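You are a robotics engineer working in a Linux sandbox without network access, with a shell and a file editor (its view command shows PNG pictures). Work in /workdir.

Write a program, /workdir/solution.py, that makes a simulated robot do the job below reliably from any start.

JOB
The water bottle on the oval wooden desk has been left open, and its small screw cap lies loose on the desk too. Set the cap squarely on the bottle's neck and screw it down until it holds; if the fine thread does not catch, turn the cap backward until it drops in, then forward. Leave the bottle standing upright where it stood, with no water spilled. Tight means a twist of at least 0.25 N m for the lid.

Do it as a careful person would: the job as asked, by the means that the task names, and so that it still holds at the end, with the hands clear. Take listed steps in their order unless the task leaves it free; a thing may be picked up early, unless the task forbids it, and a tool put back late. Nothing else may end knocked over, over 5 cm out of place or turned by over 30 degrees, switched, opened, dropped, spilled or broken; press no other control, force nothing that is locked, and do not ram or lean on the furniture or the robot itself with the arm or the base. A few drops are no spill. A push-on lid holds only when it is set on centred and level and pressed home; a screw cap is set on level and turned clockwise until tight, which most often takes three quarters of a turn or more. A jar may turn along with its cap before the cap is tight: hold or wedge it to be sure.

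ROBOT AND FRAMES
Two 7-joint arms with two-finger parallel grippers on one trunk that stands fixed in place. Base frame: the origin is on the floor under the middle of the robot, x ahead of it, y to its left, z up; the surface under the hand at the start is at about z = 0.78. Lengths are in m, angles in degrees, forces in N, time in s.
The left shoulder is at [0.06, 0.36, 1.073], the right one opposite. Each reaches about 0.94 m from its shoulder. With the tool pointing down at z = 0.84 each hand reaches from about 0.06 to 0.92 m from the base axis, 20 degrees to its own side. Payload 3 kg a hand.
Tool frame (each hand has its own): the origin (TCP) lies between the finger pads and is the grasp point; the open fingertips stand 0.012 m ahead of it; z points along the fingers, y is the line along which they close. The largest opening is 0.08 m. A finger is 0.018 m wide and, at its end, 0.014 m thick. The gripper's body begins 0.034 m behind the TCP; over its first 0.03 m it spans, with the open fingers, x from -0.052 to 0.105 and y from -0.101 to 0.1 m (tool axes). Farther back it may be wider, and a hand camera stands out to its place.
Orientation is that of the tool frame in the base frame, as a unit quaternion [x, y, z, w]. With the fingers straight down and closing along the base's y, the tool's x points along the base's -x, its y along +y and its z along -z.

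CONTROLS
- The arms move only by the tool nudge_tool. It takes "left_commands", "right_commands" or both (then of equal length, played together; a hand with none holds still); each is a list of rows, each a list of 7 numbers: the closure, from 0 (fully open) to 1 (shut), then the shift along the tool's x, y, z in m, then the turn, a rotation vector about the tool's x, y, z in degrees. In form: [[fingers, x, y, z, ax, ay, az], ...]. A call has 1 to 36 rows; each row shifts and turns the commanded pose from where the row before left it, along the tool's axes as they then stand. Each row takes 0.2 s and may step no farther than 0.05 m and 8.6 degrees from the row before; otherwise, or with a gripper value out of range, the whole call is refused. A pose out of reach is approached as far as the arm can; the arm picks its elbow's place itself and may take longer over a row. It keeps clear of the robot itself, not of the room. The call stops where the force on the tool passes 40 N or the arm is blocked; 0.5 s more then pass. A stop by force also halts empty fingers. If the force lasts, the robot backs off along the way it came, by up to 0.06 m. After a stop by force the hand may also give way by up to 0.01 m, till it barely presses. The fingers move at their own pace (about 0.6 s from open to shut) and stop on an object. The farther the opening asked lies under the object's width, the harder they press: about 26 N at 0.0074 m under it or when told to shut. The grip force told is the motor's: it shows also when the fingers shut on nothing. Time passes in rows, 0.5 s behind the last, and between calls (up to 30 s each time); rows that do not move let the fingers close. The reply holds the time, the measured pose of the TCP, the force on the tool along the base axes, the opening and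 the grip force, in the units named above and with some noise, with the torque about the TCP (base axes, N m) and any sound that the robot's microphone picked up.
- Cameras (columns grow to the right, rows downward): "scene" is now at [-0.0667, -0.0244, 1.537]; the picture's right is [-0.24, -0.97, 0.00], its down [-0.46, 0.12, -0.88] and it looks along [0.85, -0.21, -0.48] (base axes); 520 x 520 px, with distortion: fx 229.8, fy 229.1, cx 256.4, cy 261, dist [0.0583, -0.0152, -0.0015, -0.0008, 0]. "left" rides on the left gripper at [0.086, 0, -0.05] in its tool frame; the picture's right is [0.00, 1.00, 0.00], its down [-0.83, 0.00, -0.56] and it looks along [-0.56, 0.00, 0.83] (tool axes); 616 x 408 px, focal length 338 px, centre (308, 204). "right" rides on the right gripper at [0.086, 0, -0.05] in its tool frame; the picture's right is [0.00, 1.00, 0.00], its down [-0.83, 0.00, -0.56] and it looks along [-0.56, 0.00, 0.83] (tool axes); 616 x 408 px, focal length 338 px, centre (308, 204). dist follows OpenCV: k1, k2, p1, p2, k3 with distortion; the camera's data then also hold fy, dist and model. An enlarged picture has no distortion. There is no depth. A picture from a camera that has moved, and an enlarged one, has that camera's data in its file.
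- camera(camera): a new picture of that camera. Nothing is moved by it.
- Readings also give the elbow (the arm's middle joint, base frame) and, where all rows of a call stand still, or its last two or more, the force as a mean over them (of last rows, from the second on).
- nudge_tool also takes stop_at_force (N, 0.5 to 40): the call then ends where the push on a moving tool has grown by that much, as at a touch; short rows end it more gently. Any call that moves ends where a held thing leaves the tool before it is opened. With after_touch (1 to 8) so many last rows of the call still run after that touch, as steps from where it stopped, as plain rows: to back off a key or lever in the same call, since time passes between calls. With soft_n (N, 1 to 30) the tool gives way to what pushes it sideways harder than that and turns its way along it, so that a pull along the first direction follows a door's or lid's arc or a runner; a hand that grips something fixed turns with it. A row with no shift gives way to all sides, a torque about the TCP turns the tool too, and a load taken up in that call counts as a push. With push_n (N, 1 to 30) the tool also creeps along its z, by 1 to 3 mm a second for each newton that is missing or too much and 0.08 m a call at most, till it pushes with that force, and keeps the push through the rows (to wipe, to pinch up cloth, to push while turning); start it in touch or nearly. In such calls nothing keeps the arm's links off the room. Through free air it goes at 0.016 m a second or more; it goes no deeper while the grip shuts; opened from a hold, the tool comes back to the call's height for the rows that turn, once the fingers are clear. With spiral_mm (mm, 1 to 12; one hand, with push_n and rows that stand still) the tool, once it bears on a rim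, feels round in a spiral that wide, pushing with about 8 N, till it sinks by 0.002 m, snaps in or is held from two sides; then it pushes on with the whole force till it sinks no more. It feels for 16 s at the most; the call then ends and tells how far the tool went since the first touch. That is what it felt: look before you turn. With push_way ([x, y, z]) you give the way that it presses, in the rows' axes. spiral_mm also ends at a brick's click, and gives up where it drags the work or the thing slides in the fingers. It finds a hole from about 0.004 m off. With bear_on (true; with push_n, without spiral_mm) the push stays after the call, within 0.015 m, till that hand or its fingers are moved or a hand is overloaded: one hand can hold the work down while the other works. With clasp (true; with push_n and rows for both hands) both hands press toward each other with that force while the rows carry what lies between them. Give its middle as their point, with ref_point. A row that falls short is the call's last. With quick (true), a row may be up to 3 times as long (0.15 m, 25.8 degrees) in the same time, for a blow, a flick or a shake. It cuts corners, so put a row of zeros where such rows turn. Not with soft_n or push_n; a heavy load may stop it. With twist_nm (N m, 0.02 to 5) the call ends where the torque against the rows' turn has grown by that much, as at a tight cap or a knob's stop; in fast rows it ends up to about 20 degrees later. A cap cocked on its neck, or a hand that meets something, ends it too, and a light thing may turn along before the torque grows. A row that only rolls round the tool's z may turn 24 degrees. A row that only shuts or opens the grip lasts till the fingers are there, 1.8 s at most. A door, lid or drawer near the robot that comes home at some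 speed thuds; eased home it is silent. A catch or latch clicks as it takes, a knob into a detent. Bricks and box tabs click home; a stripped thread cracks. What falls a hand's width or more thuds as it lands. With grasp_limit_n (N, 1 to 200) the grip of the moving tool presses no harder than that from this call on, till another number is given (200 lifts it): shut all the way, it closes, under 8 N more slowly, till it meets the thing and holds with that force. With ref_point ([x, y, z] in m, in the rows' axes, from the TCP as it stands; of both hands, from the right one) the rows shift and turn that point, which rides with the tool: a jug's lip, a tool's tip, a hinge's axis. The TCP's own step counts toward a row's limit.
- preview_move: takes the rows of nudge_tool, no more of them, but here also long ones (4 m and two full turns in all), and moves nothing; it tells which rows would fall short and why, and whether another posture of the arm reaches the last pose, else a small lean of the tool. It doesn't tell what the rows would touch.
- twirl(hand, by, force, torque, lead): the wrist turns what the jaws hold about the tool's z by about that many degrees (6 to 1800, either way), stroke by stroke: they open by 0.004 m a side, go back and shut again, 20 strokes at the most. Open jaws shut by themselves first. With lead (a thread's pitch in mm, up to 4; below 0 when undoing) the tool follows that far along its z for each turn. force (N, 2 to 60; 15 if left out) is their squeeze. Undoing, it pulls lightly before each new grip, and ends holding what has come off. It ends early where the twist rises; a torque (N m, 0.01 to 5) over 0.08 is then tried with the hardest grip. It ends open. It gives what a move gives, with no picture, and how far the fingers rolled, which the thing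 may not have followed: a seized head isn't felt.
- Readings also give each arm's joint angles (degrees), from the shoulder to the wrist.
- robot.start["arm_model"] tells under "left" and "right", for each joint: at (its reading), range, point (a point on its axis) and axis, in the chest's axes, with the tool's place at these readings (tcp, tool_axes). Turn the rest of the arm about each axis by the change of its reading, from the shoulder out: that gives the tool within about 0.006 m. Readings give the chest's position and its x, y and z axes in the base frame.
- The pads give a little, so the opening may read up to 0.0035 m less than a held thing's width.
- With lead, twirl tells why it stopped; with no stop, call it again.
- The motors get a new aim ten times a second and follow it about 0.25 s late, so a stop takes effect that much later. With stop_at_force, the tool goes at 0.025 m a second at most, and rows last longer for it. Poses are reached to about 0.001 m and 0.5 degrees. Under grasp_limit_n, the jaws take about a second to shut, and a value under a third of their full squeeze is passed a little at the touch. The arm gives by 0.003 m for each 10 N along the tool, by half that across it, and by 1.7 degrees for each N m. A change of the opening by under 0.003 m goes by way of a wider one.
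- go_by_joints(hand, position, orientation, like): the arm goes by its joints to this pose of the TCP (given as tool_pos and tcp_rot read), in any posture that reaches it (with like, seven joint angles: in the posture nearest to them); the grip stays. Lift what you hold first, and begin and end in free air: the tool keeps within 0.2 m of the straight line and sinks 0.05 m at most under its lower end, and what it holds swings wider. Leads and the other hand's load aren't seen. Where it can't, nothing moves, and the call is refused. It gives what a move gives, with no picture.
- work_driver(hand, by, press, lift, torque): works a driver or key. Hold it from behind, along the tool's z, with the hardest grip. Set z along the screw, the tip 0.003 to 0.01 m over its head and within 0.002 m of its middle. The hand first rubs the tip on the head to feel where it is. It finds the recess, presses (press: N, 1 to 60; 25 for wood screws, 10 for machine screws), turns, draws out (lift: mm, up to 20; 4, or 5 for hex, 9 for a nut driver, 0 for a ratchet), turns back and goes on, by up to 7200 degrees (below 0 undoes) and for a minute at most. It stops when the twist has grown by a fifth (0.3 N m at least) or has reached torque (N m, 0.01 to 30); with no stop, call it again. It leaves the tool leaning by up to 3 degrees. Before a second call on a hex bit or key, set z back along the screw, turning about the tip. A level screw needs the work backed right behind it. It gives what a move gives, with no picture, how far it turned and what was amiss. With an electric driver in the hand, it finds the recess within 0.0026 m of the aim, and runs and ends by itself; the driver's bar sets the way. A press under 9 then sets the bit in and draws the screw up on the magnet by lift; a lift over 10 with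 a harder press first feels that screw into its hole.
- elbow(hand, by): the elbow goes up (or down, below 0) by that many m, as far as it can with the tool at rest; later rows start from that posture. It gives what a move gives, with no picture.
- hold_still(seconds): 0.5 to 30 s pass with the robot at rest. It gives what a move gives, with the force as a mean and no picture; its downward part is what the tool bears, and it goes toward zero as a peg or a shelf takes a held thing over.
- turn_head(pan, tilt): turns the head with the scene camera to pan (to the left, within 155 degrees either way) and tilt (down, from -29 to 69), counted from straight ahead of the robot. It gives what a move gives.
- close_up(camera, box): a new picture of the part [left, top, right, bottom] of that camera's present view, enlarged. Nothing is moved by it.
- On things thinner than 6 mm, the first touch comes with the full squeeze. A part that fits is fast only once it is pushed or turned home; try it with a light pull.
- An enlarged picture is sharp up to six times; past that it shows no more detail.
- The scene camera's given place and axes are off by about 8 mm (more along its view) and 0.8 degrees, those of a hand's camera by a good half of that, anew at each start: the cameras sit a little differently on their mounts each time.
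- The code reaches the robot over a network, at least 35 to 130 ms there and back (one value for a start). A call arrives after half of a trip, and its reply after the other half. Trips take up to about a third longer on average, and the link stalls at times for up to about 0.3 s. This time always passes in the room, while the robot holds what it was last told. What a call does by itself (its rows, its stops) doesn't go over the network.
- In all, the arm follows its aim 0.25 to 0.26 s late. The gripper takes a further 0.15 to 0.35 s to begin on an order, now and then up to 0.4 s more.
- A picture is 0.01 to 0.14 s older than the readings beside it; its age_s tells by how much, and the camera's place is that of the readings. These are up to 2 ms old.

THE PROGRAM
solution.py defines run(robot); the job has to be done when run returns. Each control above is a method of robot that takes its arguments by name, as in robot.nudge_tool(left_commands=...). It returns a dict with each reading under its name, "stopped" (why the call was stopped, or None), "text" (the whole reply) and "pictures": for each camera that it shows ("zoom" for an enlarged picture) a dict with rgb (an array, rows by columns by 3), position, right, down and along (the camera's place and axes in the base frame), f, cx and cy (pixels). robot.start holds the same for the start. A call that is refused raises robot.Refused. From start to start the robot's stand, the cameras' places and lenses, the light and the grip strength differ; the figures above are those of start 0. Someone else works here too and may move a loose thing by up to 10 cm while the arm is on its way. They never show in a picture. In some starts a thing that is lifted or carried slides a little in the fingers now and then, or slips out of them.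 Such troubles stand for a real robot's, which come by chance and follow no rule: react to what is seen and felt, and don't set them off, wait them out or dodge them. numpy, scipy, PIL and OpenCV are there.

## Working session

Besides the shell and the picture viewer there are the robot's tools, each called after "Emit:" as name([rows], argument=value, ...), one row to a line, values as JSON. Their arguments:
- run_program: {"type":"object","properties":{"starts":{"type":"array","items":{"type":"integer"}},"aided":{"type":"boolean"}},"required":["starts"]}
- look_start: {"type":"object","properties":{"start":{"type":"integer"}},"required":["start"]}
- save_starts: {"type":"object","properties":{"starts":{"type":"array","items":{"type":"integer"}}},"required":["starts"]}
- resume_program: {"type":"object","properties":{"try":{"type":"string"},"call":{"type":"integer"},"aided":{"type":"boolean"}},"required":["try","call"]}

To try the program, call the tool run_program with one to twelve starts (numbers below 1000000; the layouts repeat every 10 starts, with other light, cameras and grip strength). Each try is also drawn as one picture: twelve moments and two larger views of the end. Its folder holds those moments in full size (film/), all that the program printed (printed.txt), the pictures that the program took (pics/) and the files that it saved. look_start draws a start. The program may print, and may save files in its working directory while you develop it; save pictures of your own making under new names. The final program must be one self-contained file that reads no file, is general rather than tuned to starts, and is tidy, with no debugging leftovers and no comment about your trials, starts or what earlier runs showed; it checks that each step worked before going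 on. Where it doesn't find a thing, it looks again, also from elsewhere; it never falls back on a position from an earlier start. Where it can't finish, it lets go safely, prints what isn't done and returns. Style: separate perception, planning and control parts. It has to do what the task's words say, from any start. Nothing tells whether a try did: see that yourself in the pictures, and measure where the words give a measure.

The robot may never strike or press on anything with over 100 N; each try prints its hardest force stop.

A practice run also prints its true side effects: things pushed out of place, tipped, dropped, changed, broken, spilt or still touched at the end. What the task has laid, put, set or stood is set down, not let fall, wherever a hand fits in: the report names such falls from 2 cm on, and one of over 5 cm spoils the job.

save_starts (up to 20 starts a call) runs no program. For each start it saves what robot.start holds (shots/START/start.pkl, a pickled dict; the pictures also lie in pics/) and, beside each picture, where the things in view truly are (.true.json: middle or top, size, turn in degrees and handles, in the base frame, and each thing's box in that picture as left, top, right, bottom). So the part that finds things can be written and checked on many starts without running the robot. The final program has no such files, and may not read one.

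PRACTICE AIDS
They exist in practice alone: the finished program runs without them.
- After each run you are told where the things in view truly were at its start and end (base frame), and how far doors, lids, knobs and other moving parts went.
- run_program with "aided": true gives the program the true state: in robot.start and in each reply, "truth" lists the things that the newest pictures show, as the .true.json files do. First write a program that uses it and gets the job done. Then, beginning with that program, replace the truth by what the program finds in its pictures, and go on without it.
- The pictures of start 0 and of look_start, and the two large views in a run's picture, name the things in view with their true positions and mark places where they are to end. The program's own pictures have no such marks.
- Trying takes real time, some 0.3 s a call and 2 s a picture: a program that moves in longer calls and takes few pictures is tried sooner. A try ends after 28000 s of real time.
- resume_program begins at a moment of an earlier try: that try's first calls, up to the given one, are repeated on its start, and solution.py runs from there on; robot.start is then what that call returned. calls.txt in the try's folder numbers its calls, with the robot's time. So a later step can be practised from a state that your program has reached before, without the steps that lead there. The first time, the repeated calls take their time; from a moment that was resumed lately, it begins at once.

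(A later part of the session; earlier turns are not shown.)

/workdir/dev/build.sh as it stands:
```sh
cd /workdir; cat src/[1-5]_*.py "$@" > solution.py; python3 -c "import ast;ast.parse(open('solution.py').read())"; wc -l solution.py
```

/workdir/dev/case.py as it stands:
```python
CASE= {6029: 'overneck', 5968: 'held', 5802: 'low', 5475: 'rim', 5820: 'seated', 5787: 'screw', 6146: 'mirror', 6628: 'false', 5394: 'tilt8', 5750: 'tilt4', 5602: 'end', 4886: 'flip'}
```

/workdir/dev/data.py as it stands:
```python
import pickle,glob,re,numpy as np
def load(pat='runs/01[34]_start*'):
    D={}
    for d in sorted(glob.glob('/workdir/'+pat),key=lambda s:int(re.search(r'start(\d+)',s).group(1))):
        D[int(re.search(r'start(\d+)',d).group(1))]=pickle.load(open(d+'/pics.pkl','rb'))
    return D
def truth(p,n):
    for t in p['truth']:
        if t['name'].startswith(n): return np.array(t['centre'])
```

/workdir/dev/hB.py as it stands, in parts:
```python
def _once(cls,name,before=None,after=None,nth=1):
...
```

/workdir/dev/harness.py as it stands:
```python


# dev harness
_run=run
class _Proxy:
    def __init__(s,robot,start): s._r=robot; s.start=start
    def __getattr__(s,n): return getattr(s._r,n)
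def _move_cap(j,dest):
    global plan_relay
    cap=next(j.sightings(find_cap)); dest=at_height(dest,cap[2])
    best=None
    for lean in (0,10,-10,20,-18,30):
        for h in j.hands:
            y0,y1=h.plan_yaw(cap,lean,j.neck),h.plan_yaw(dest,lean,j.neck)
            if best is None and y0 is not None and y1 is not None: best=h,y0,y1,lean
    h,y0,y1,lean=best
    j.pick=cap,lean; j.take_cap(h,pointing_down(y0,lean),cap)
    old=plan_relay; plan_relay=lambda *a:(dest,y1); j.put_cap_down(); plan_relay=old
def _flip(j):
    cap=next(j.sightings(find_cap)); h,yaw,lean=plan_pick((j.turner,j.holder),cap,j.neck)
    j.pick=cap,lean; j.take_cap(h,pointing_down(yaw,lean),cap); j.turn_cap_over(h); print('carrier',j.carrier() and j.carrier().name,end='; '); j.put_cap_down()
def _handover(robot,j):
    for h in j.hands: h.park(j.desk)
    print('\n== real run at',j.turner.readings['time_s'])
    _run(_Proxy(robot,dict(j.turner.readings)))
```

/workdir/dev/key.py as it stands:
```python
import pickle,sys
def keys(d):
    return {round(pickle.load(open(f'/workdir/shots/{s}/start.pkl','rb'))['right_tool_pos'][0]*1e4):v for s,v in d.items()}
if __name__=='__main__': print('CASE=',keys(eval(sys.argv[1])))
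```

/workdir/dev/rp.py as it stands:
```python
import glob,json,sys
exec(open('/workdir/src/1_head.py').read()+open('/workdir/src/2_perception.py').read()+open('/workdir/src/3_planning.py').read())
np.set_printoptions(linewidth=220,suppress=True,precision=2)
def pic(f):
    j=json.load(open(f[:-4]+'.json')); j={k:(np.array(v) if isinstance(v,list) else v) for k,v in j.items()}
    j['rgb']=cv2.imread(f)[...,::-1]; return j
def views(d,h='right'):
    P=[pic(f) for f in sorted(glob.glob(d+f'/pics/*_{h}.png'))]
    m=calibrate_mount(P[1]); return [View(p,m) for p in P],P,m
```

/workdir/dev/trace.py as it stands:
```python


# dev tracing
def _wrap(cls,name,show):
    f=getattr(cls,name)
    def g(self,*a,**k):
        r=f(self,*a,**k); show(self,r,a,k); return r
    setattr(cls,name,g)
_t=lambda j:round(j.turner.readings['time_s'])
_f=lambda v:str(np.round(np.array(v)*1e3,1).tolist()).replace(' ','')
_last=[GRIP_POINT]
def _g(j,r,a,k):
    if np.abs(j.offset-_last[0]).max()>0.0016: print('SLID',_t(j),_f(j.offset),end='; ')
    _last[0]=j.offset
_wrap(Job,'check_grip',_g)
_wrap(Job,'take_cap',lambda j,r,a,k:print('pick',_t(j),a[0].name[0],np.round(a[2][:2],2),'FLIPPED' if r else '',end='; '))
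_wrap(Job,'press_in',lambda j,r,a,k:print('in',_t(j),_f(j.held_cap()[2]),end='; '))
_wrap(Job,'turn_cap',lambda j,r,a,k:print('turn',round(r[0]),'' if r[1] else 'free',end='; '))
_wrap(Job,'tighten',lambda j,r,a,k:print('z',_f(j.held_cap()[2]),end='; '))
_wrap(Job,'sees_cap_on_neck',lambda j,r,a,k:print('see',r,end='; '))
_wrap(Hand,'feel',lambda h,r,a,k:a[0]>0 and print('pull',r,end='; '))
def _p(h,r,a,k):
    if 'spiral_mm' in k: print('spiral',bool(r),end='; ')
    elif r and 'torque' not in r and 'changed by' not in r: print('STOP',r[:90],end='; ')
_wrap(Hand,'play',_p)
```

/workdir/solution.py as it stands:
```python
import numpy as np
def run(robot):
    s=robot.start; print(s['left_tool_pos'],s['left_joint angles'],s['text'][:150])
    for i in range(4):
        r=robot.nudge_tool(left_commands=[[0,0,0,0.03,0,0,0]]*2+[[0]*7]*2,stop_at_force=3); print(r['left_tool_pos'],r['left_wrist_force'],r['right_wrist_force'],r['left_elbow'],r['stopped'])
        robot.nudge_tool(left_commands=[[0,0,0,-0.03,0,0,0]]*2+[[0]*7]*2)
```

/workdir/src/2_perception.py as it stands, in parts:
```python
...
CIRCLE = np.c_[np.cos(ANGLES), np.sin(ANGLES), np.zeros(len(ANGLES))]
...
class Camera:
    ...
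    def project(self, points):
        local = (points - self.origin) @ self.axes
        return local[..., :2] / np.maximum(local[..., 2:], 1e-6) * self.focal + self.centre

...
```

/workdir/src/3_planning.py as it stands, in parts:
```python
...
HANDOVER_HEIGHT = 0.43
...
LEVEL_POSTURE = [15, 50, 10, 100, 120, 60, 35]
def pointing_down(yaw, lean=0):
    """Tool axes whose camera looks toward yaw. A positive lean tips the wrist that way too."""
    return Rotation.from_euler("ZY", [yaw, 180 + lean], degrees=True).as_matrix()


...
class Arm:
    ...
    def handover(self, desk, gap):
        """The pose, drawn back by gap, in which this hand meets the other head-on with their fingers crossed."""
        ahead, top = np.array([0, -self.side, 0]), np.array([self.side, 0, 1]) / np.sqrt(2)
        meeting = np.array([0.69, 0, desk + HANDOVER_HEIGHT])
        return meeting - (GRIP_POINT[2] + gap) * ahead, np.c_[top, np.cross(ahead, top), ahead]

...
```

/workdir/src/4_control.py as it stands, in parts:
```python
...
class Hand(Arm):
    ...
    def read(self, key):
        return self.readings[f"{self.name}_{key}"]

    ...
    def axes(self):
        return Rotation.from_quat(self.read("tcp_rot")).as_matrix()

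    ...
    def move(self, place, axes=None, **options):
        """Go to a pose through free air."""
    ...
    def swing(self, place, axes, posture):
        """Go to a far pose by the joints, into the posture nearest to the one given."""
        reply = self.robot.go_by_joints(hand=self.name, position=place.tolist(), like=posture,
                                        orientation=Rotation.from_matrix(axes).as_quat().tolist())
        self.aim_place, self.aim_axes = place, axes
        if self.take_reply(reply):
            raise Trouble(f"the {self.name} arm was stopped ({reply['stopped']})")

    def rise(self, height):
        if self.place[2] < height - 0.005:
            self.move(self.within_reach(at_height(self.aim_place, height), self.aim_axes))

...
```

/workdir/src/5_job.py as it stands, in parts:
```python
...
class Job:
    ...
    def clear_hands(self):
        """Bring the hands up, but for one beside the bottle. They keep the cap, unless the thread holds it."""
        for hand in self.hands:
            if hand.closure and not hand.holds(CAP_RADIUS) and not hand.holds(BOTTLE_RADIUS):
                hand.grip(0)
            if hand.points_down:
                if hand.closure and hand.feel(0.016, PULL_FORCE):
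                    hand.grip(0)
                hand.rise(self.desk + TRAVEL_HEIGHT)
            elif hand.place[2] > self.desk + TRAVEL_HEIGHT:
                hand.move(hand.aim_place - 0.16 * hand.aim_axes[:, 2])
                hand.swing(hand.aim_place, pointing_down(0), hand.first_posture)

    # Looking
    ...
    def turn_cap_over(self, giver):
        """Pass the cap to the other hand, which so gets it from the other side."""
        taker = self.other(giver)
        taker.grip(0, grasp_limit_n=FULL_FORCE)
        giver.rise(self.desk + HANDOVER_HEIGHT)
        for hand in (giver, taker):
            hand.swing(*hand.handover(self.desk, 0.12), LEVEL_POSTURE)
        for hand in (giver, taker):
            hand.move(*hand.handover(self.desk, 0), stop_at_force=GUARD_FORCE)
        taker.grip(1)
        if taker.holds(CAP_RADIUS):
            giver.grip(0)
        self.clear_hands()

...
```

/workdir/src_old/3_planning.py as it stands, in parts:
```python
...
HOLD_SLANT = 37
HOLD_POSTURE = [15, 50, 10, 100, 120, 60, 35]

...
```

View /workdir/dev/v.png

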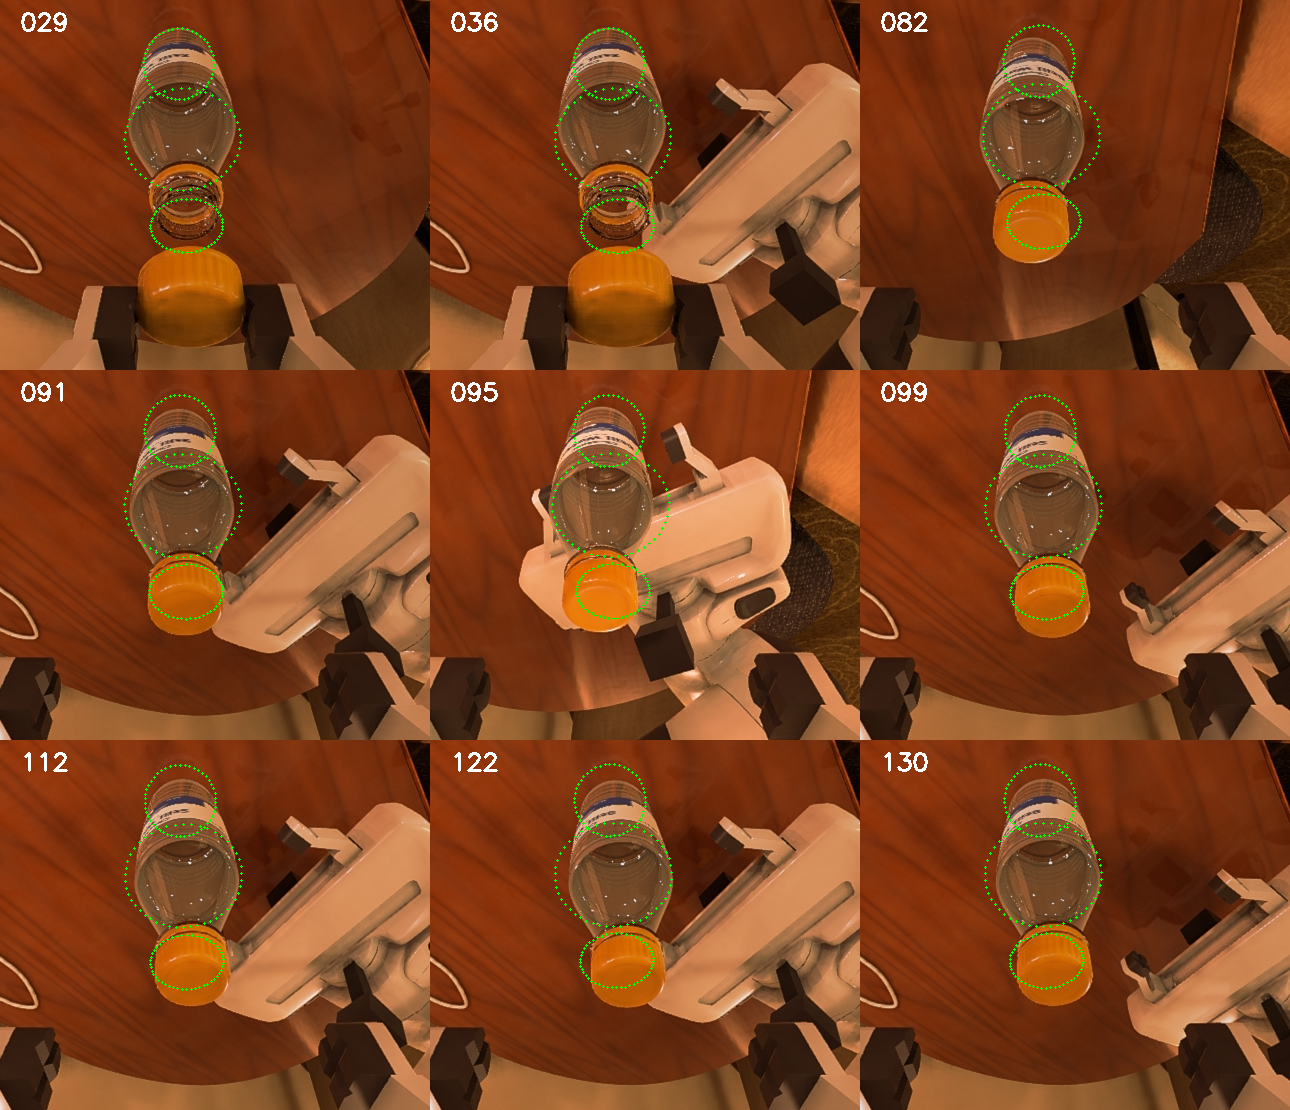

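```bash
cd /workdir && python3 - <<'E'
import json,glob
print(json.load(open(glob.glob('shots/0/pics/*right.true.json')[0]))[:1] if glob.glob('shots/0/pics/*right.true.json') else glob.glob('shots/0/*/*'))
E
cat > dev/hT.py <<'E'
def _truth(j,tag):
    r=j.turner.robot.camera(camera=j.turner.name); T={t['name']:t for t in r['truth']}
    b=T.get('water bottle'); l=T.get('lid')
    g=lambda t:None if t is None else np.array([v for k,v in t.items() if k.startswith('middle')][0])
    if not hasattr(j,'b0'): j.b0=g(b)
    print('\n ',tag,'bottle',_f(g(b)-j.b0),'lid',l and _f(g(l)-j.b0),'inhand',l and _f(j.turner.axes.T@(g(l)-j.turner.place)),'off',_f(j.offset),'F',j.turner.read('wrist_force'),j.holder.read('wrist_force'),'w',j.holder.read('width'),end=' ')
for _n in ('check_neck',): _wrap(Job,_n,lambda j,r,a,k:hasattr(j,'b0') or _truth(j,'first'))
for _n in ('hold_bottle','press_in','turn_cap','regrip','tighten','inspect'): _wrap(Job,_n,lambda j,r,a,k,_n=_n:_truth(j,_n))
E
python3 dev/key.py "{2:'overneck',11:'tilt4',12:'none'}" > dev/case.py; sh dev/build.sh dev/trace.py dev/harness.py dev/hB.py dev/hT.py dev/case.py
```

```text
1025 solution.pyTraceback (most recent call last):
  File "<stdin>", line 2, in <module>
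KeyError: slice(None, 1, None)
```

Emit:
run_program(starts=[2,11,12], aided=true)

```text
start 2: the program crashed; ended at 46 s after 24 calls; force stops 0; side effects: water/cap is still touched; picture: runs/030_start2/film.png
truly, at the start (base frame, m): water bottle middle [0.71, -0.1, 0.886], turned 0.0 degrees; lid middle [0.68, 0.05, 0.786], turned 0.0 degrees
truly, at the end (base frame, m): water bottle middle [0.71, -0.1, 0.886], turned 0.0 degrees; lid middle [0.711, -0.1, 1.033], turned 116.0 degrees; desk drawer middle [0.695, -0.241, 0.661], slid to 0.0 (shut 0.0, open 0.3)
truly, parts that move: desk drawer slides from 0 (shut) to 300 (open) mm: 0 at the start, 0 to 0 on the way, 0 at the end
case overneck
pick 40 r [0.68 0.05] ; Traceback (most recent call last):
  File "<frozen runpy>", line 203, in _run_module_as_main
  File "<frozen runpy>", line 88, in _run_code
  File "solution.py", line 1016, in run
    _run(robot)
    ~~~~^^^^^^^
  File "solution.py", line 905, in run
    twist = job.attempt()
  File "solution.py", line 591, in attempt
    self.hold_bottle()
    ~~~~~~~~~~~~~~~~^^
  File "solution.py", line 923, in g
    r=f(self,*a,**k); show(self,r,a,k); return r
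  File "solution.py", line 780, in hold_bottle
    self.holder.swing(*standing_off(*checked_pose()), LEVEL_POSTURE)
                                     ~~~~~~~~~~~~^^
  File "solution.py", line 771, in checked_pose
    self.check_neck(view)
    ~~~~~~~~~~~~~~~^^^^^^
  File "solution.py", line 972, in g
    r=f(self,*a,**k)
  File "solution.py", line 923, in g
    r=f(self,*a,**k); show(self,r,a,k); return r
                      ~~~~^^^^^^^^^^^^
  File "solution.py", line 1023, in <lambda>
    for _n in ('check_neck',): _wrap(Job,_n,lambda j,r,a,k:hasattr(j,'b0') or _truth(j,'first'))
                                                                              ~~~~~~^^^^^^^^^^^
  File "solution.py", line 1021, in _truth
    if not hasattr(j,'b0'): j.b0=g(b)
                                 ~^^^
  File "solution.py", line 1020, in <lambda>
    g=lambda t:None if t is None else np.array([v for k,v in t.items() if k.startswith('middle')][0])
                                               ~~~~~~~~~~~~~~~~~~~~~~~~~~~~~~~~~~~~~~~~~~~~~~~~~~^^^
IndexError: list index out of range

start 11: the program crashed; ended at 46 s after 24 calls; force stops 0; side effects: water/cap is still touched; picture: runs/030_start11/film.png
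truly, at the start (base frame, m): water bottle middle [0.76, -0.1, 0.886], turned 0.0 degrees; lid middle [0.73, 0.05, 0.786], turned 0.0 degrees
truly, at the end (base frame, m): water bottle middle [0.76, -0.1, 0.886], turned 0.0 degrees; lid middle [0.759, -0.1, 1.034], turned 119.0 degrees; desk drawer middle [0.745, -0.241, 0.661], slid to 0.0 (shut 0.0, open 0.3)
truly, parts that move: desk drawer slides from 0 (shut) to 300 (open) mm: 0 at the start, 0 to 0 on the way, 0 at the end
case tilt4
pick 40 r [0.73 0.05] ; Traceback (most recent call last):
  File "<frozen runpy>", line 203, in _run_module_as_main
  File "<frozen runpy>", line 88, in _run_code
  File "solution.py", line 1016, in run
    _run(robot)
    ~~~~^^^^^^^
  File "solution.py", line 905, in run
    twist = job.attempt()
  File "solution.py", line 591, in attempt
    self.hold_bottle()
    ~~~~~~~~~~~~~~~~^^
  File "solution.py", line 923, in g
    r=f(self,*a,**k); show(self,r,a,k); return r
  File "solution.py", line 780, in hold_bottle
    self.holder.swing(*standing_off(*checked_pose()), LEVEL_POSTURE)
                                     ~~~~~~~~~~~~^^
  File "solution.py", line 771, in checked_pose
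    self.check_neck(view)
    ~~~~~~~~~~~~~~~^^^^^^
  File "solution.py", line 923, in g
    r=f(self,*a,**k); show(self,r,a,k); return r
                      ~~~~^^^^^^^^^^^^
  File "solution.py", line 1023, in <lambda>
    for _n in ('check_neck',): _wrap(Job,_n,lambda j,r,a,k:hasattr(j,'b0') or _truth(j,'first'))
                                                                              ~~~~~~^^^^^^^^^^^
  File "solution.py", line 1021, in _truth
    if not hasattr(j,'b0'): j.b0=g(b)
                                 ~^^^
  File "solution.py", line 1020, in <lambda>
    g=lambda t:None if t is None else np.array([v for k,v in t.items() if k.startswith('middle')][0])
                                               ~~~~~~~~~~~~~~~~~~~~~~~~~~~~~~~~~~~~~~~~~~~~~~~~~~^^^
IndexError: list index out of range

start 12: the program crashed; ended at 46 s after 24 calls; force stops 0; side effects: water/cap is still touched; picture: runs/030_start12/film.png
truly, at the start (base frame, m): water bottle middle [0.71, -0.1, 0.886], turned 0.0 degrees
truly, at the end (base frame, m): water bottle middle [0.71, -0.1, 0.886], turned 0.0 degrees; lid middle [0.709, -0.103, 1.034], turned 119.0 degrees; desk drawer middle [0.695, -0.241, 0.661], slid to 0.0 (shut 0.0, open 0.3)
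truly, parts that move: desk drawer slides from 0 (shut) to 300 (open) mm: 0 at the start, 0 to 0 on the way, 0 at the end
case none
pick 41 r [0.68 0.05] ; Traceback (most recent call last):
  File "<frozen runpy>", line 203, in _run_module_as_main
  File "<frozen runpy>", line 88, in _run_code
  File "solution.py", line 1016, in run
    _run(robot)
    ~~~~^^^^^^^
  File "solution.py", line 905, in run
    twist = job.attempt()
  File "solution.py", line 591, in attempt
    self.hold_bottle()
    ~~~~~~~~~~~~~~~~^^
  File "solution.py", line 923, in g
    r=f(self,*a,**k); show(self,r,a,k); return r
  File "solution.py", line 780, in hold_bottle
    self.holder.swing(*standing_off(*checked_pose()), LEVEL_POSTURE)
                                     ~~~~~~~~~~~~^^
  File "solution.py", line 771, in checked_pose
    self.check_neck(view)
    ~~~~~~~~~~~~~~~^^^^^^
  File "solution.py", line 923, in g
    r=f(self,*a,**k); show(self,r,a,k); return r
                      ~~~~^^^^^^^^^^^^
  File "solution.py", line 1023, in <lambda>
    for _n in ('check_neck',): _wrap(Job,_n,lambda j,r,a,k:hasattr(j,'b0') or _truth(j,'first'))
                                                                              ~~~~~~^^^^^^^^^^^
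  File "solution.py", line 1021, in _truth
    if not hasattr(j,'b0'): j.b0=g(b)
                                 ~^^^
  File "solution.py", line 1020, in <lambda>
    g=lambda t:None if t is None else np.array([v for k,v in t.items() if k.startswith('middle')][0])
                                               ~~~~~~~~~~~~~~~~~~~~~~~~~~~~~~~~~~~~~~~~~~~~~~~~~~^^^
IndexError: list index out of range
```

```bash
cd /workdir && grep -n "def truth" -A6 dev/data.py; head -c 700 $(ls shots/0/pics/*right.true.json | head -1)
```

```text
7:def truth(p,n):
8-    for t in p['truth']:
9-        if t['name'].startswith(n): return np.array(t['centre'])
{"time_s": 0.0, "things": [{"name": "water bottle", "centre": [0.71, -0.05, 0.886], "size": [0.064, 0.064, 0.213], "yaw": 0.0, "tilt": 0, "foot_top_z": [0.78, 0.993], "box": [450, 118, 597, 259]}]}
```

```bash
cd /workdir && cat > dev/hT.py <<'E'
def _truth(j,tag):
  try:
    r=j.turner.robot.camera(camera=j.turner.name); T={t['name']:t for t in r['truth']}
    b=T.get('water bottle'); l=T.get('lid'); g=lambda t:np.array(t['centre'])
    if not hasattr(j,'b0'): j.b0=g(b)
    print('\n ',tag,'b',_f((g(b)-j.b0)[:2]),b['tilt'],'lid',l and _f((g(l)-j.b0)[:2]),l and l['tilt'],'in',l and _f(j.turner.axes.T@(g(l)-j.turner.place)),'off',_f(j.offset),'F',j.turner.read('wrist_force'),end=' ')
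  except Exception as e: print('ERR',repr(e))
for _n in ('check_neck',): _wrap(Job,_n,lambda j,r,a,k:hasattr(j,'b0') or _truth(j,'first'))
for _n in ('hold_bottle','press_in','turn_cap','regrip','tighten','inspect'): _wrap(Job,_n,lambda j,r,a,k,_n=_n:_truth(j,_n))
E
sh dev/build.sh dev/trace.py dev/harness.py dev/hB.py dev/hT.py dev/case.py
```

```text
1026 solution.py
```

Emit:
run_program(starts=[2,11,12], aided=true)

```text
start 2: the program ran to its end; ended at 731 s after 381 calls; force stops 0; side effects: none; picture: runs/031_start2/film.png
truly, at the start (base frame, m): water bottle middle [0.71, -0.1, 0.886], turned 0.0 degrees; lid middle [0.68, 0.05, 0.786], turned 0.0 degrees
truly, at the end (base frame, m): water bottle middle [0.71, -0.1, 0.886], turned 0.0 degrees
truly, parts that move: desk drawer slides from 0 (shut) to 300 (open) mm: 0 at the start, 0 to 0 on the way, 0 at the end
case overneck
pick 40 r [0.68 0.05] ; 
  first b [0.0,0.0] 0 lid [0.0,0.0] 1 in [0.8,0.1,9.4] off [0.5,-0.0,10.0] F [-0.3, -1.3, 0.0] DROP at [710.6,-99.4,1042.5]; Trouble: the cap is not in the fingers.
see False; Trouble: the cap was not found.
see False; Trouble: the cap was not found.
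see False; Trouble: the cap was not found.
see False; Trouble: the cap was not found.
see False; Trouble: the cap was not found.
see False; Trouble: the cap was not found.
see False; Trouble: the cap was not found.
Not done: the cap is not screwed tight on the bottle.

start 11: the program ran to its end; ended at 127 s after 74 calls; force stops 0; side effects: none; picture: runs/031_start11/film.png
truly, at the start (base frame, m): water bottle middle [0.76, -0.1, 0.886], turned 0.0 degrees; lid middle [0.73, 0.05, 0.786], turned 0.0 degrees
truly, at the end (base frame, m): water bottle middle [0.759, -0.101, 0.886], turned 5.0 degrees; lid middle [0.759, -0.101, 0.99], turned -43.0 degrees; desk drawer middle [0.745, -0.241, 0.661], slid to 0.0 (shut 0.0, open 0.3)
truly, parts that move: desk drawer slides from 0 (shut) to 300 (open) mm: 0 at the start, 0 to 0 on the way, 0 at the end; laptop lid turns from 0 (shut) to 125 (open) degrees: -0 at the start, -0 to -0 on the way, -0 at the end
case tilt4
pick 39 r [0.73 0.05] ; 
  first b [0.0,0.0] 0 lid [-1.0,-1.0] 3 in [-0.1,-0.3,8.2] off [-0.0,-0.0,8.7] F [-0.3, -0.4, 0.4] 
  hold_bottle b [-1.0,0.0] 0 lid [-1.0,-1.0] 3 in [-0.1,-0.6,8.4] off [-0.2,-0.0,8.8] F [-0.7, -0.1, 0.2] spiral True; in 84 993.7; 
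  press_in b [0.0,-1.0] 1 lid [1.0,-2.0] 1 in [0.7,-0.4,9.1] off [1.1,-0.0,8.4] F [0.2, 0.9, 0.9] turn 4 ; 
  turn_cap b [-1.0,-1.0] 1 lid [0.0,-2.0] 1 in [-0.1,-0.0,9.2] off [1.1,-0.0,8.4] F [-1.7, -0.7, -0.1] 
  regrip b [-1.0,-1.0] 1 lid [0.0,-2.0] 1 in [-1.3,-0.1,7.5] off [0.0,0.0,8.5] F [0.1, 0.6, 0.2] turn 253 ; 
  turn_cap b [0.0,-1.0] 0 lid [0.0,-1.0] 0 in [-1.2,0.1,8.1] off [0.0,0.0,8.5] F [-0.3, 0.7, 0.0] 
  regrip b [0.0,-1.0] 0 lid [0.0,-1.0] 0 in [-1.4,0.1,8.0] off [0.0,0.0,8.5] F [0.4, 0.6, 0.7] z 989.5; 
  tighten b [0.0,-1.0] 0 lid [0.0,-1.0] 0 in [-1.5,0.4,8.0] off [0.0,0.0,8.5] F [-2.3, -0.8, 0.3] see True; 
  inspect b [-1.0,-1.0] 0 lid [-1.0,-1.0] 0 in [0.6,0.3,52.1] off [0.0,0.0,8.5] F [-0.3, 0.7, -0.7] Done: the cap is screwed down with 0.40 N m, and the bottle stands in its place.

start 12: the program ran to its end; ended at 119 s after 74 calls; force stops 0; side effects: none; picture: runs/031_start12/film.png
truly, at the start (base frame, m): water bottle middle [0.71, -0.1, 0.886], turned 0.0 degrees
truly, at the end (base frame, m): water bottle middle [0.711, -0.099, 0.886], turned 2.0 degrees; lid middle [0.711, -0.099, 0.99], turned -47.0 degrees; desk drawer middle [0.695, -0.241, 0.661], slid to 0.0 (shut 0.0, open 0.3)
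truly, parts that move: desk drawer slides from 0 (shut) to 300 (open) mm: 0 at the start, 0 to 0 on the way, 0 at the end; laptop lid turns from 0 (shut) to 125 (open) degrees: -0 at the start, -0 to -0 on the way, -0 at the end
case none
pick 40 r [0.68 0.05] ; 
  first b [0.0,0.0] 0 lid [-1.0,0.0] 0 in [-0.5,-0.3,9.9] off [-0.1,0.0,9.9] F [0.4, 0.2, -0.3] 
  hold_bottle b [1.0,0.0] 0 lid [-1.0,0.0] 0 in [-0.4,-0.3,9.8] off [-0.0,0.0,9.8] F [-0.4, 0.5, 1.2] spiral True; in 78 993.1; 
  press_in b [1.0,0.0] 0 lid [1.0,0.0] 0 in [0.5,0.1,9.7] off [0.4,0.0,9.6] F [0.1, -0.1, -0.5] turn 3 ; 
  turn_cap b [1.0,1.0] 0 lid [1.0,1.0] 0 in [-0.0,-0.6,9.7] off [0.4,0.0,9.6] F [0.6, -0.1, 0.6] 
  regrip b [1.0,0.0] 0 lid [1.0,0.0] 0 in [-0.3,0.1,7.6] off [0.0,0.0,8.5] F [-0.1, -0.7, 0.7] turn 253 ; 
  turn_cap b [1.0,1.0] 0 lid [1.0,1.0] 0 in [-0.8,-0.1,8.0] off [0.0,0.0,8.5] F [-0.7, -0.9, 1.0] 
  regrip b [1.0,1.0] 0 lid [1.0,1.0] 0 in [-0.9,-0.1,8.1] off [0.0,0.0,8.5] F [0.3, 0.2, -0.1] z 989.5; 
  tighten b [1.0,1.0] 0 lid [1.0,1.0] 0 in [-0.8,-0.2,8.0] off [0.0,0.0,8.5] F [0.8, 0.1, -0.7] see True; 
  inspect b [1.0,1.0] 0 lid [1.0,1.0] 0 in [-1.2,-0.7,53.8] off [0.0,0.0,8.5] F [0.5, 1.0, -0.5] Done: the cap is screwed down with 0.44 N m, and the bottle stands in its place.
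```

```bash
cd /workdir/dev && cat > ev13.py <<'E'
from rp import *
out=[]
for s,b,idx in ((2,(0.71,-0.1),(-3,-2,-1)),(11,(0.76,-0.1),(-3,-2,-1)),(12,(0.71,-0.1),(16,17,18))):
  d=f'/workdir/runs/025_start{s}'; V,P,m=views(d); F=sorted(glob.glob(d+'/pics/*_right.png'))
  for i in idx:
    v=V[i]; im=np.ascontiguousarray(P[i]['rgb'][...,::-1])
    for r,z in ((0.0155,0.98),(0.032,0.93),(0.032,0.785)):
        for p in v.project(np.array([*b,z])+r*CIRCLE[::3]): cv2.circle(im,tuple(int(x) for x in np.round(p)),1,(0,255,0),-1)
    cv2.putText(im,f'{s} '+F[i][-13:-10],(170,60),0,0.8,(255,255,255),2); out.append(im[30:400,160:480])
cv2.imwrite('v.png',np.vstack([np.hstack(out[k:k+3]) for k in (0,3,6)]))
E
python3 ev13.py; for s in 2 11 12; do sed -n 44,70p ../runs/025_start$s/calls.txt | awk '{printf "%s:%s%s ",$1,$2,($4=="camera"?"c":"")}'; echo; done;  sed -n 44,70p ../runs/020_start35/calls.txt | awk '{printf "%s:%s%s ",$1,$2,($4=="camera"?"c":"")}'
```

```text
44:78.4c 45:79.8 46:81.4 47:81.5c 48:82.7 49:88.5 50:89.7 51:90.9 52:94.7 53:98.5 54:100.4 55:102.4 56:103.3 57:104.6 58:105.7 59:107.2 60:107.9 61:108.7 62:109.5 63:110.3 64:111.9 65:113.3 66:114.7 67:116.5 68:118.5 69:120.0 70:120.1c 
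44:81.5 45:82.6 46:86.4 47:90.1 48:92.0 49:94.0 50:95.4 51:96.6 52:97.7 53:99.3 54:100.0 55:101.5 56:102.3 57:103.0 58:105.4 59:106.7 60:108.1 61:109.8 62:111.8 63:113.5 64:113.6c 
44:82.7 45:83.9 46:87.6 47:91.4 48:93.3 49:95.2 50:96.7 51:98.1 52:99.2 53:101.1 54:101.9 55:102.6 56:103.4 57:104.2 58:104.9 59:106.5 60:107.9 61:109.2 62:111.0 63:113.0 64:114.5 65:114.6c 66:115.8 67:115.8c 68:117.6 69:117.7c 70:119.7 
44:82.5 45:83.7 46:87.5 47:91.3 48:92.7 49:94.7 50:96.2 51:97.6 52:98.8 53:100.2 54:100.9 55:101.7 56:102.5 57:103.3 58:104.1 59:105.7 60:107.1 61:108.7 62:108.8c 63:110.2 64:112.0 65:114.0 66:115.2 67:115.3c 
```

View /workdir/dev/v.png

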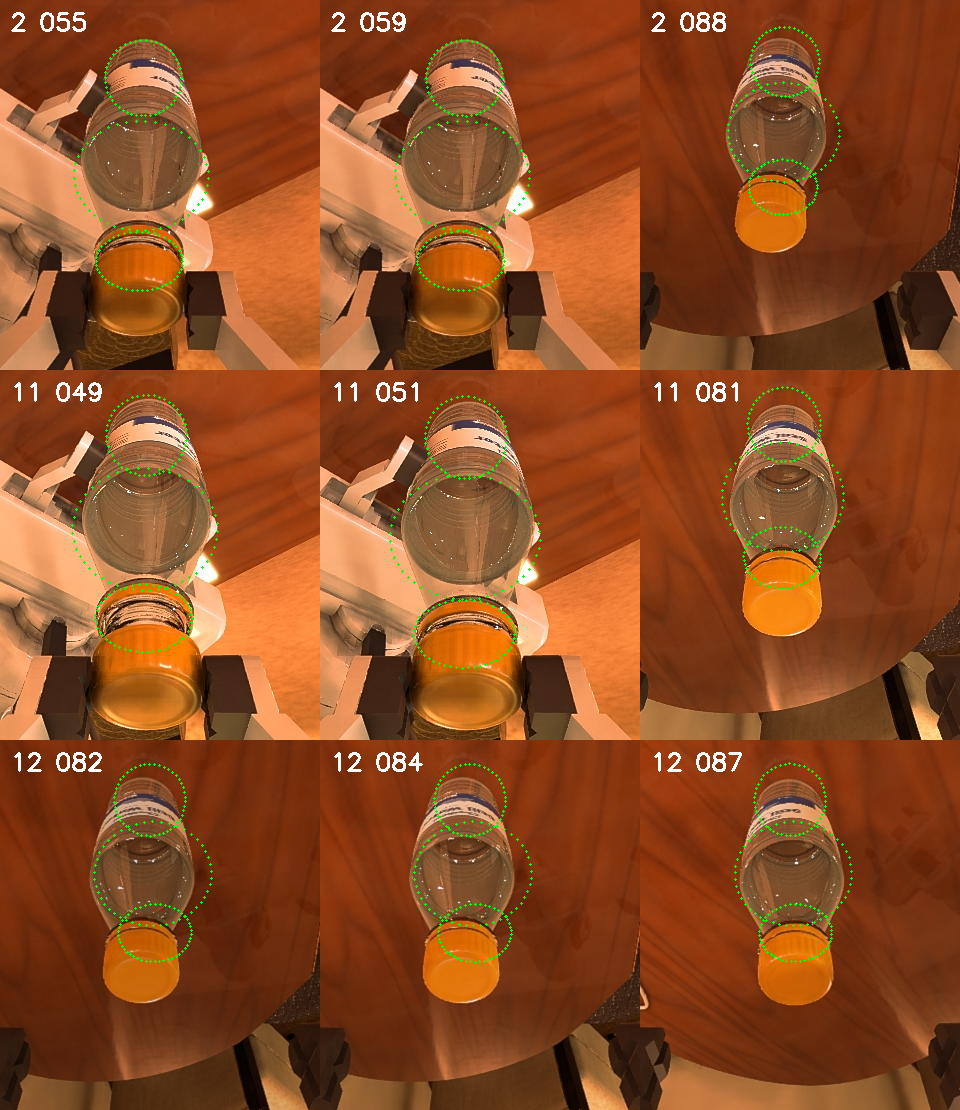

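```bash
cd /workdir && python3 - <<'E'
def sub(f,a,b):
    s=open(f).read(); assert s.count(a)==1,(f,a,s.count(a)); open(f,'w').write(s.replace(a,b))
J='src/5_job.py'
sub(J,'''                hand.swing(hand.aim_place, pointing_down(0), hand.first_posture)
''','''                hand.move(hand.aim_place, pointing_down(0))
''')
sub(J,'''            hand.swing(*hand.handover(self.desk, 0.12), LEVEL_POSTURE)
''','''            place, axes = hand.handover(self.desk, 0.16)
            hand.move(place, pointing_down(0))
            hand.move(place, axes)
''')
sub(J,'''        giver.rise(self.desk + HANDOVER_HEIGHT)
''','')
sub(J,'LEVEL_POSTURE','HOLD_POSTURE')
L='src/3_planning.py'
sub(L,'LEVEL_POSTURE','HOLD_POSTURE')
sub(L,'np.array([self.side, 0, 1]) / np.sqrt(2)','np.array([-1, 0, -self.side]) / np.sqrt(2)')
E
cat > dev/hT.py <<'E'
_J=[None]; _log=[]
_once(Job,'screw_down',before=lambda j:_J.__setitem__(0,j))
def _lp(h,r,a,k):
  j=_J[0]
  if j is None: return
  try:
    import inspect as I
    r=h.robot.camera(camera=j.turner.name); T={t['name']:t for t in r['truth']}; b=T['water bottle']; l=T['lid']
    if not hasattr(j,'b0'): j.b0=np.array(b['centre']); j.ev=0
    d=(np.array(b['centre'])-j.b0)[:2]; j.ev=max(j.ev,np.linalg.norm(d))
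    _log.append(f"{h.name[0]} {'/'.join(f.function for f in I.stack()[2:4])} b{_f(d)} t{b['tilt']} y{b['yaw']} l{_f((np.array(l['centre'])-j.b0)[:2])} F{j.turner.read('wrist_force')}{j.holder.read('wrist_force')} w{j.turner.read('width')},{j.holder.read('width')}")
  except Exception as e: _log.append('ERR'+repr(e))
_wrap(Hand,'play',_lp)
def run(robot):
    _run(robot); print('max',round(_J[0].ev,4)); open('log.txt','w').write('\n'.join(_log))
E
sh dev/build.sh dev/trace.py dev/harness.py dev/hB.py dev/hT.py
```

```text
1032 solution.py
```

Emit:
run_program(starts=[2,11,12,14,15,17,18,22,26,32,38,41], aided=true)

```text
start 2: the program ran to its end; ended at 114 s after 86 calls; force stops 0; side effects: none; picture: runs/032_start2/film.png
truly, at the start (base frame, m): water bottle middle [0.71, -0.1, 0.886], turned 0.0 degrees; lid middle [0.68, 0.05, 0.786], turned 0.0 degrees
truly, at the end (base frame, m): water bottle middle [0.711, -0.099, 0.886], turned 2.0 degrees; lid middle [0.711, -0.099, 0.99], turned -48.0 degrees; desk drawer middle [0.695, -0.241, 0.661], slid to 0.0 (shut 0.0, open 0.3)
truly, parts that move: desk drawer slides from 0 (shut) to 300 (open) mm: 0 at the start, 0 to 0 on the way, 0 at the end; laptop lid turns from 0 (shut) to 125 (open) degrees: -0 at the start, -0 to -0 on the way, -0 at the end
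pick 37 r [0.68 0.05] ; in 70 993.4; turn 4 ; turn 254 ; z 989.2; see True; Done: the cap is screwed down with 0.40 N m, and the bottle stands in its place.
max 0.001

start 11: the program ran to its end; ended at 112 s after 84 calls; force stops 0; side effects: none; picture: runs/032_start11/film.png
truly, at the start (base frame, m): water bottle middle [0.76, -0.1, 0.886], turned 0.0 degrees; lid middle [0.73, 0.05, 0.786], turned 0.0 degrees
truly, at the end (base frame, m): water bottle middle [0.765, -0.093, 0.886], turned 4.0 degrees; lid middle [0.765, -0.093, 0.99], turned -37.0 degrees; desk drawer middle [0.745, -0.241, 0.661], slid to 0.0 (shut 0.0, open 0.3)
truly, parts that move: desk drawer slides from 0 (shut) to 300 (open) mm: 0 at the start, 0 to 0 on the way, 0 at the end; laptop lid turns from 0 (shut) to 125 (open) degrees: -0 at the start, -0 to -0 on the way, -0 at the end
pick 36 r [0.73 0.05] ; spiral True; in 70 993.7; turn 4 ; turn 253 ; z 988.6; see True; Done: the cap is screwed down with 0.38 N m, and the bottle stands in its place.
max 0.0092

start 12: the program ran to its end; ended at 113 s after 90 calls; force stops 0; side effects: none; picture: runs/032_start12/film.png
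truly, at the start (base frame, m): water bottle middle [0.71, -0.1, 0.886], turned 0.0 degrees
truly, at the end (base frame, m): water bottle middle [0.717, -0.092, 0.886], turned -4.0 degrees; lid middle [0.717, -0.092, 0.99], turned -44.0 degrees; desk drawer middle [0.695, -0.241, 0.661], slid to 0.0 (shut 0.0, open 0.3)
truly, parts that move: desk drawer slides from 0 (shut) to 300 (open) mm: 0 at the start, 0 to 0 on the way, 0 at the end; laptop lid turns from 0 (shut) to 125 (open) degrees: -0 at the start, -0 to -0 on the way, -0 at the end
pick 36 r [0.68 0.05] ; spiral True; in 71 993.2; turn 4 ; turn 254 ; z 988.7; see True; Done: the cap is screwed down with 0.45 N m, and the bottle stands in its place.
max 0.0092

start 14: the program ran to its end; ended at 113 s after 86 calls; force stops 0; side effects: none; picture: runs/032_start14/film.png
truly, at the start (base frame, m): water bottle middle [0.76, -0.1, 0.886], turned 0.0 degrees
truly, at the end (base frame, m): water bottle middle [0.76, -0.1, 0.886], turned 4.0 degrees; lid middle [0.76, -0.1, 0.99], turned -41.0 degrees; desk drawer middle [0.745, -0.241, 0.661], slid to 0.0 (shut 0.0, open 0.3)
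truly, parts that move: desk drawer slides from 0 (shut) to 300 (open) mm: 0 at the start, 0 to 0 on the way, 0 at the end; laptop lid turns from 0 (shut) to 125 (open) degrees: -0 at the start, -0 to -0 on the way, -0 at the end
pick 37 r [0.73 0.05] ; in 69 993.1; turn 4 ; turn 253 ; z 987.1; see True; Done: the cap is screwed down with 0.42 N m, and the bottle stands in its place.
max 0.001

start 15: the program ran to its end; ended at 115 s after 86 calls; force stops 0; side effects: none; picture: runs/032_start15/film.png
truly, at the start (base frame, m): water bottle middle [0.71, -0.1, 0.886], turned 0.0 degrees; lid middle [0.68, 0.05, 0.786], turned 0.0 degrees
truly, at the end (base frame, m): water bottle middle [0.71, -0.099, 0.886], turned 3.0 degrees; lid middle [0.71, -0.099, 0.99], turned -47.0 degrees; desk drawer middle [0.695, -0.241, 0.661], slid to 0.0 (shut 0.0, open 0.3)
truly, parts that move: desk drawer slides from 0 (shut) to 300 (open) mm: 0 at the start, 0 to 0 on the way, 0 at the end; laptop lid turns from 0 (shut) to 125 (open) degrees: -0 at the start, -0 to -0 on the way, -0 at the end
pick 38 r [0.68 0.05] ; in 72 993.4; turn 4 ; turn 253 ; z 988.9; see True; Done: the cap is screwed down with 0.40 N m, and the bottle stands in its place.
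max 0.001

start 17: the program ran to its end; ended at 110 s after 86 calls; force stops 0; side effects: none; picture: runs/032_start17/film.png
truly, at the start (base frame, m): water bottle middle [0.76, -0.1, 0.886], turned 0.0 degrees
truly, at the end (base frame, m): water bottle middle [0.759, -0.1, 0.886], turned 1.0 degrees; lid middle [0.759, -0.1, 0.99], turned -47.0 degrees; desk drawer middle [0.745, -0.241, 0.661], slid to 0.0 (shut 0.0, open 0.3)
truly, parts that move: desk drawer slides from 0 (shut) to 300 (open) mm: 0 at the start, 0 to 0 on the way, 0 at the end; laptop lid turns from 0 (shut) to 125 (open) degrees: -0 at the start, -0 to -0 on the way, -0 at the end
pick 36 r [0.73 0.05] ; in 69 993.2; turn 3 ; turn 253 ; z 988.7; see True; Done: the cap is screwed down with 0.41 N m, and the bottle stands in its place.
max 0

start 18: the program ran to its end; ended at 115 s after 84 calls; force stops 0; side effects: none; picture: runs/032_start18/film.png
truly, at the start (base frame, m): water bottle middle [0.71, -0.1, 0.886], turned 0.0 degrees
truly, at the end (base frame, m): water bottle middle [0.711, -0.099, 0.886], turned 3.0 degrees; lid middle [0.711, -0.099, 0.99], turned -45.0 degrees; desk drawer middle [0.695, -0.241, 0.661], slid to 0.0 (shut 0.0, open 0.3)
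truly, parts that move: desk drawer slides from 0 (shut) to 300 (open) mm: 0 at the start, 0 to 0 on the way, 0 at the end; laptop lid turns from 0 (shut) to 125 (open) degrees: -0 at the start, -0 to -0 on the way, -0 at the end
pick 38 r [0.68 0.05] ; in 72 993.2; turn 4 ; turn 254 ; z 987.6; see True; Done: the cap is screwed down with 0.41 N m, and the bottle stands in its place.
max 0.001

start 22: the program ran to its end; ended at 117 s after 88 calls; force stops 0; side effects: none; picture: runs/032_start22/film.png
truly, at the start (base frame, m): water bottle middle [0.71, -0.1, 0.886], turned 0.0 degrees; lid middle [0.68, 0.05, 0.786], turned 0.0 degrees
truly, at the end (base frame, m): water bottle middle [0.71, -0.1, 0.886], turned 2.0 degrees; lid middle [0.71, -0.1, 0.99], turned -47.0 degrees; desk drawer middle [0.695, -0.241, 0.661], slid to 0.0 (shut 0.0, open 0.3)
truly, parts that move: desk drawer slides from 0 (shut) to 300 (open) mm: 0 at the start, 0 to 0 on the way, 0 at the end; laptop lid turns from 0 (shut) to 125 (open) degrees: -0 at the start, -0 to -0 on the way, -0 at the end
pick 37 r [0.68 0.05] ; spiral True; in 74 993.5; turn 4 ; turn 254 ; z 989.5; see True; Done: the cap is screwed down with 0.38 N m, and the bottle stands in its place.
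max 0

start 26: the program ran to its end; ended at 113 s after 86 calls; force stops 0; side effects: none; picture: runs/032_start26/film.png
truly, at the start (base frame, m): water bottle middle [0.71, -0.05, 0.886], turned 0.0 degrees; lid middle [0.68, 0.1, 0.786], turned 0.0 degrees
truly, at the end (base frame, m): water bottle middle [0.711, -0.049, 0.886], turned 5.0 degrees; lid middle [0.711, -0.049, 0.99], turned -47.0 degrees; desk drawer middle [0.695, -0.191, 0.661], slid to 0.0 (shut 0.0, open 0.3)
truly, parts that move: desk drawer slides from 0 (shut) to 300 (open) mm: 0 at the start, 0 to 0 on the way, 0 at the end; laptop lid turns from 0 (shut) to 125 (open) degrees: -0 at the start, -0 to -0 on the way, -0 at the end
pick 37 r [0.68 0.1 ] ; in 70 993.0; turn 4 ; turn 254 ; z 987.3; see True; Done: the cap is screwed down with 0.41 N m, and the bottle stands in its place.
max 0.001

start 32: the program ran to its end; ended at 109 s after 84 calls; force stops 0; side effects: none; picture: runs/032_start32/film.png
truly, at the start (base frame, m): water bottle middle [0.71, -0.1, 0.886], turned 0.0 degrees
truly, at the end (base frame, m): water bottle middle [0.714, -0.094, 0.886], turned 5.0 degrees; lid middle [0.714, -0.094, 0.99], turned -44.0 degrees; desk drawer middle [0.695, -0.241, 0.661], slid to 0.0 (shut 0.0, open 0.3)
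truly, parts that move: desk drawer slides from 0 (shut) to 300 (open) mm: 0 at the start, 0 to 0 on the way, 0 at the end; laptop lid turns from 0 (shut) to 125 (open) degrees: -0 at the start, -0 to -0 on the way, -0 at the end
pick 36 r [0.68 0.05] ; in 68 993.7; turn 3 ; turn 254 ; z 988.0; see True; Done: the cap is screwed down with 0.39 N m, and the bottle stands in its place.
max 0.0099

start 38: the program ran to its end; ended at 118 s after 88 calls; force stops 0; side effects: none; picture: runs/032_start38/film.png
truly, at the start (base frame, m): water bottle middle [0.71, -0.1, 0.886], turned 0.0 degrees; lid middle [0.68, 0.05, 0.786], turned 0.0 degrees
truly, at the end (base frame, m): water bottle middle [0.709, -0.1, 0.886], turned 2.0 degrees; lid middle [0.709, -0.1, 0.99], turned -47.0 degrees; desk drawer middle [0.695, -0.241, 0.661], slid to 0.0 (shut 0.0, open 0.3)
truly, parts that move: desk drawer slides from 0 (shut) to 300 (open) mm: 0 at the start, 0 to 0 on the way, 0 at the end; laptop lid turns from 0 (shut) to 125 (open) degrees: -0 at the start, -0 to -0 on the way, -0 at the end
pick 37 r [0.68 0.05] ; spiral True; in 74 993.5; turn 4 ; turn 253 ; z 989.3; see True; Done: the cap is screwed down with 0.40 N m, and the bottle stands in its place.
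max 0.001

start 41: the program ran to its end; ended at 110 s after 86 calls; force stops 0; side effects: none; picture: runs/032_start41/film.png
truly, at the start (base frame, m): water bottle middle [0.76, -0.1, 0.886], turned 0.0 degrees; lid middle [0.73, 0.05, 0.786], turned 0.0 degrees
truly, at the end (base frame, m): water bottle middle [0.758, -0.1, 0.886], turned 3.0 degrees; lid middle [0.758, -0.1, 0.99], turned -39.0 degrees; desk drawer middle [0.745, -0.241, 0.661], slid to 0.0 (shut 0.0, open 0.3)
truly, parts that move: desk drawer slides from 0 (shut) to 300 (open) mm: 0 at the start, 0 to 0 on the way, 0 at the end; laptop lid turns from 0 (shut) to 125 (open) degrees: -0 at the start, -0 to -0 on the way, -0 at the end
pick 36 r [0.73 0.05] ; in 69 993.0; turn 3 ; turn 255 ; z 988.4; see True; Done: the cap is screwed down with 0.42 N m, and the bottle stands in its place.
max 0.001
```

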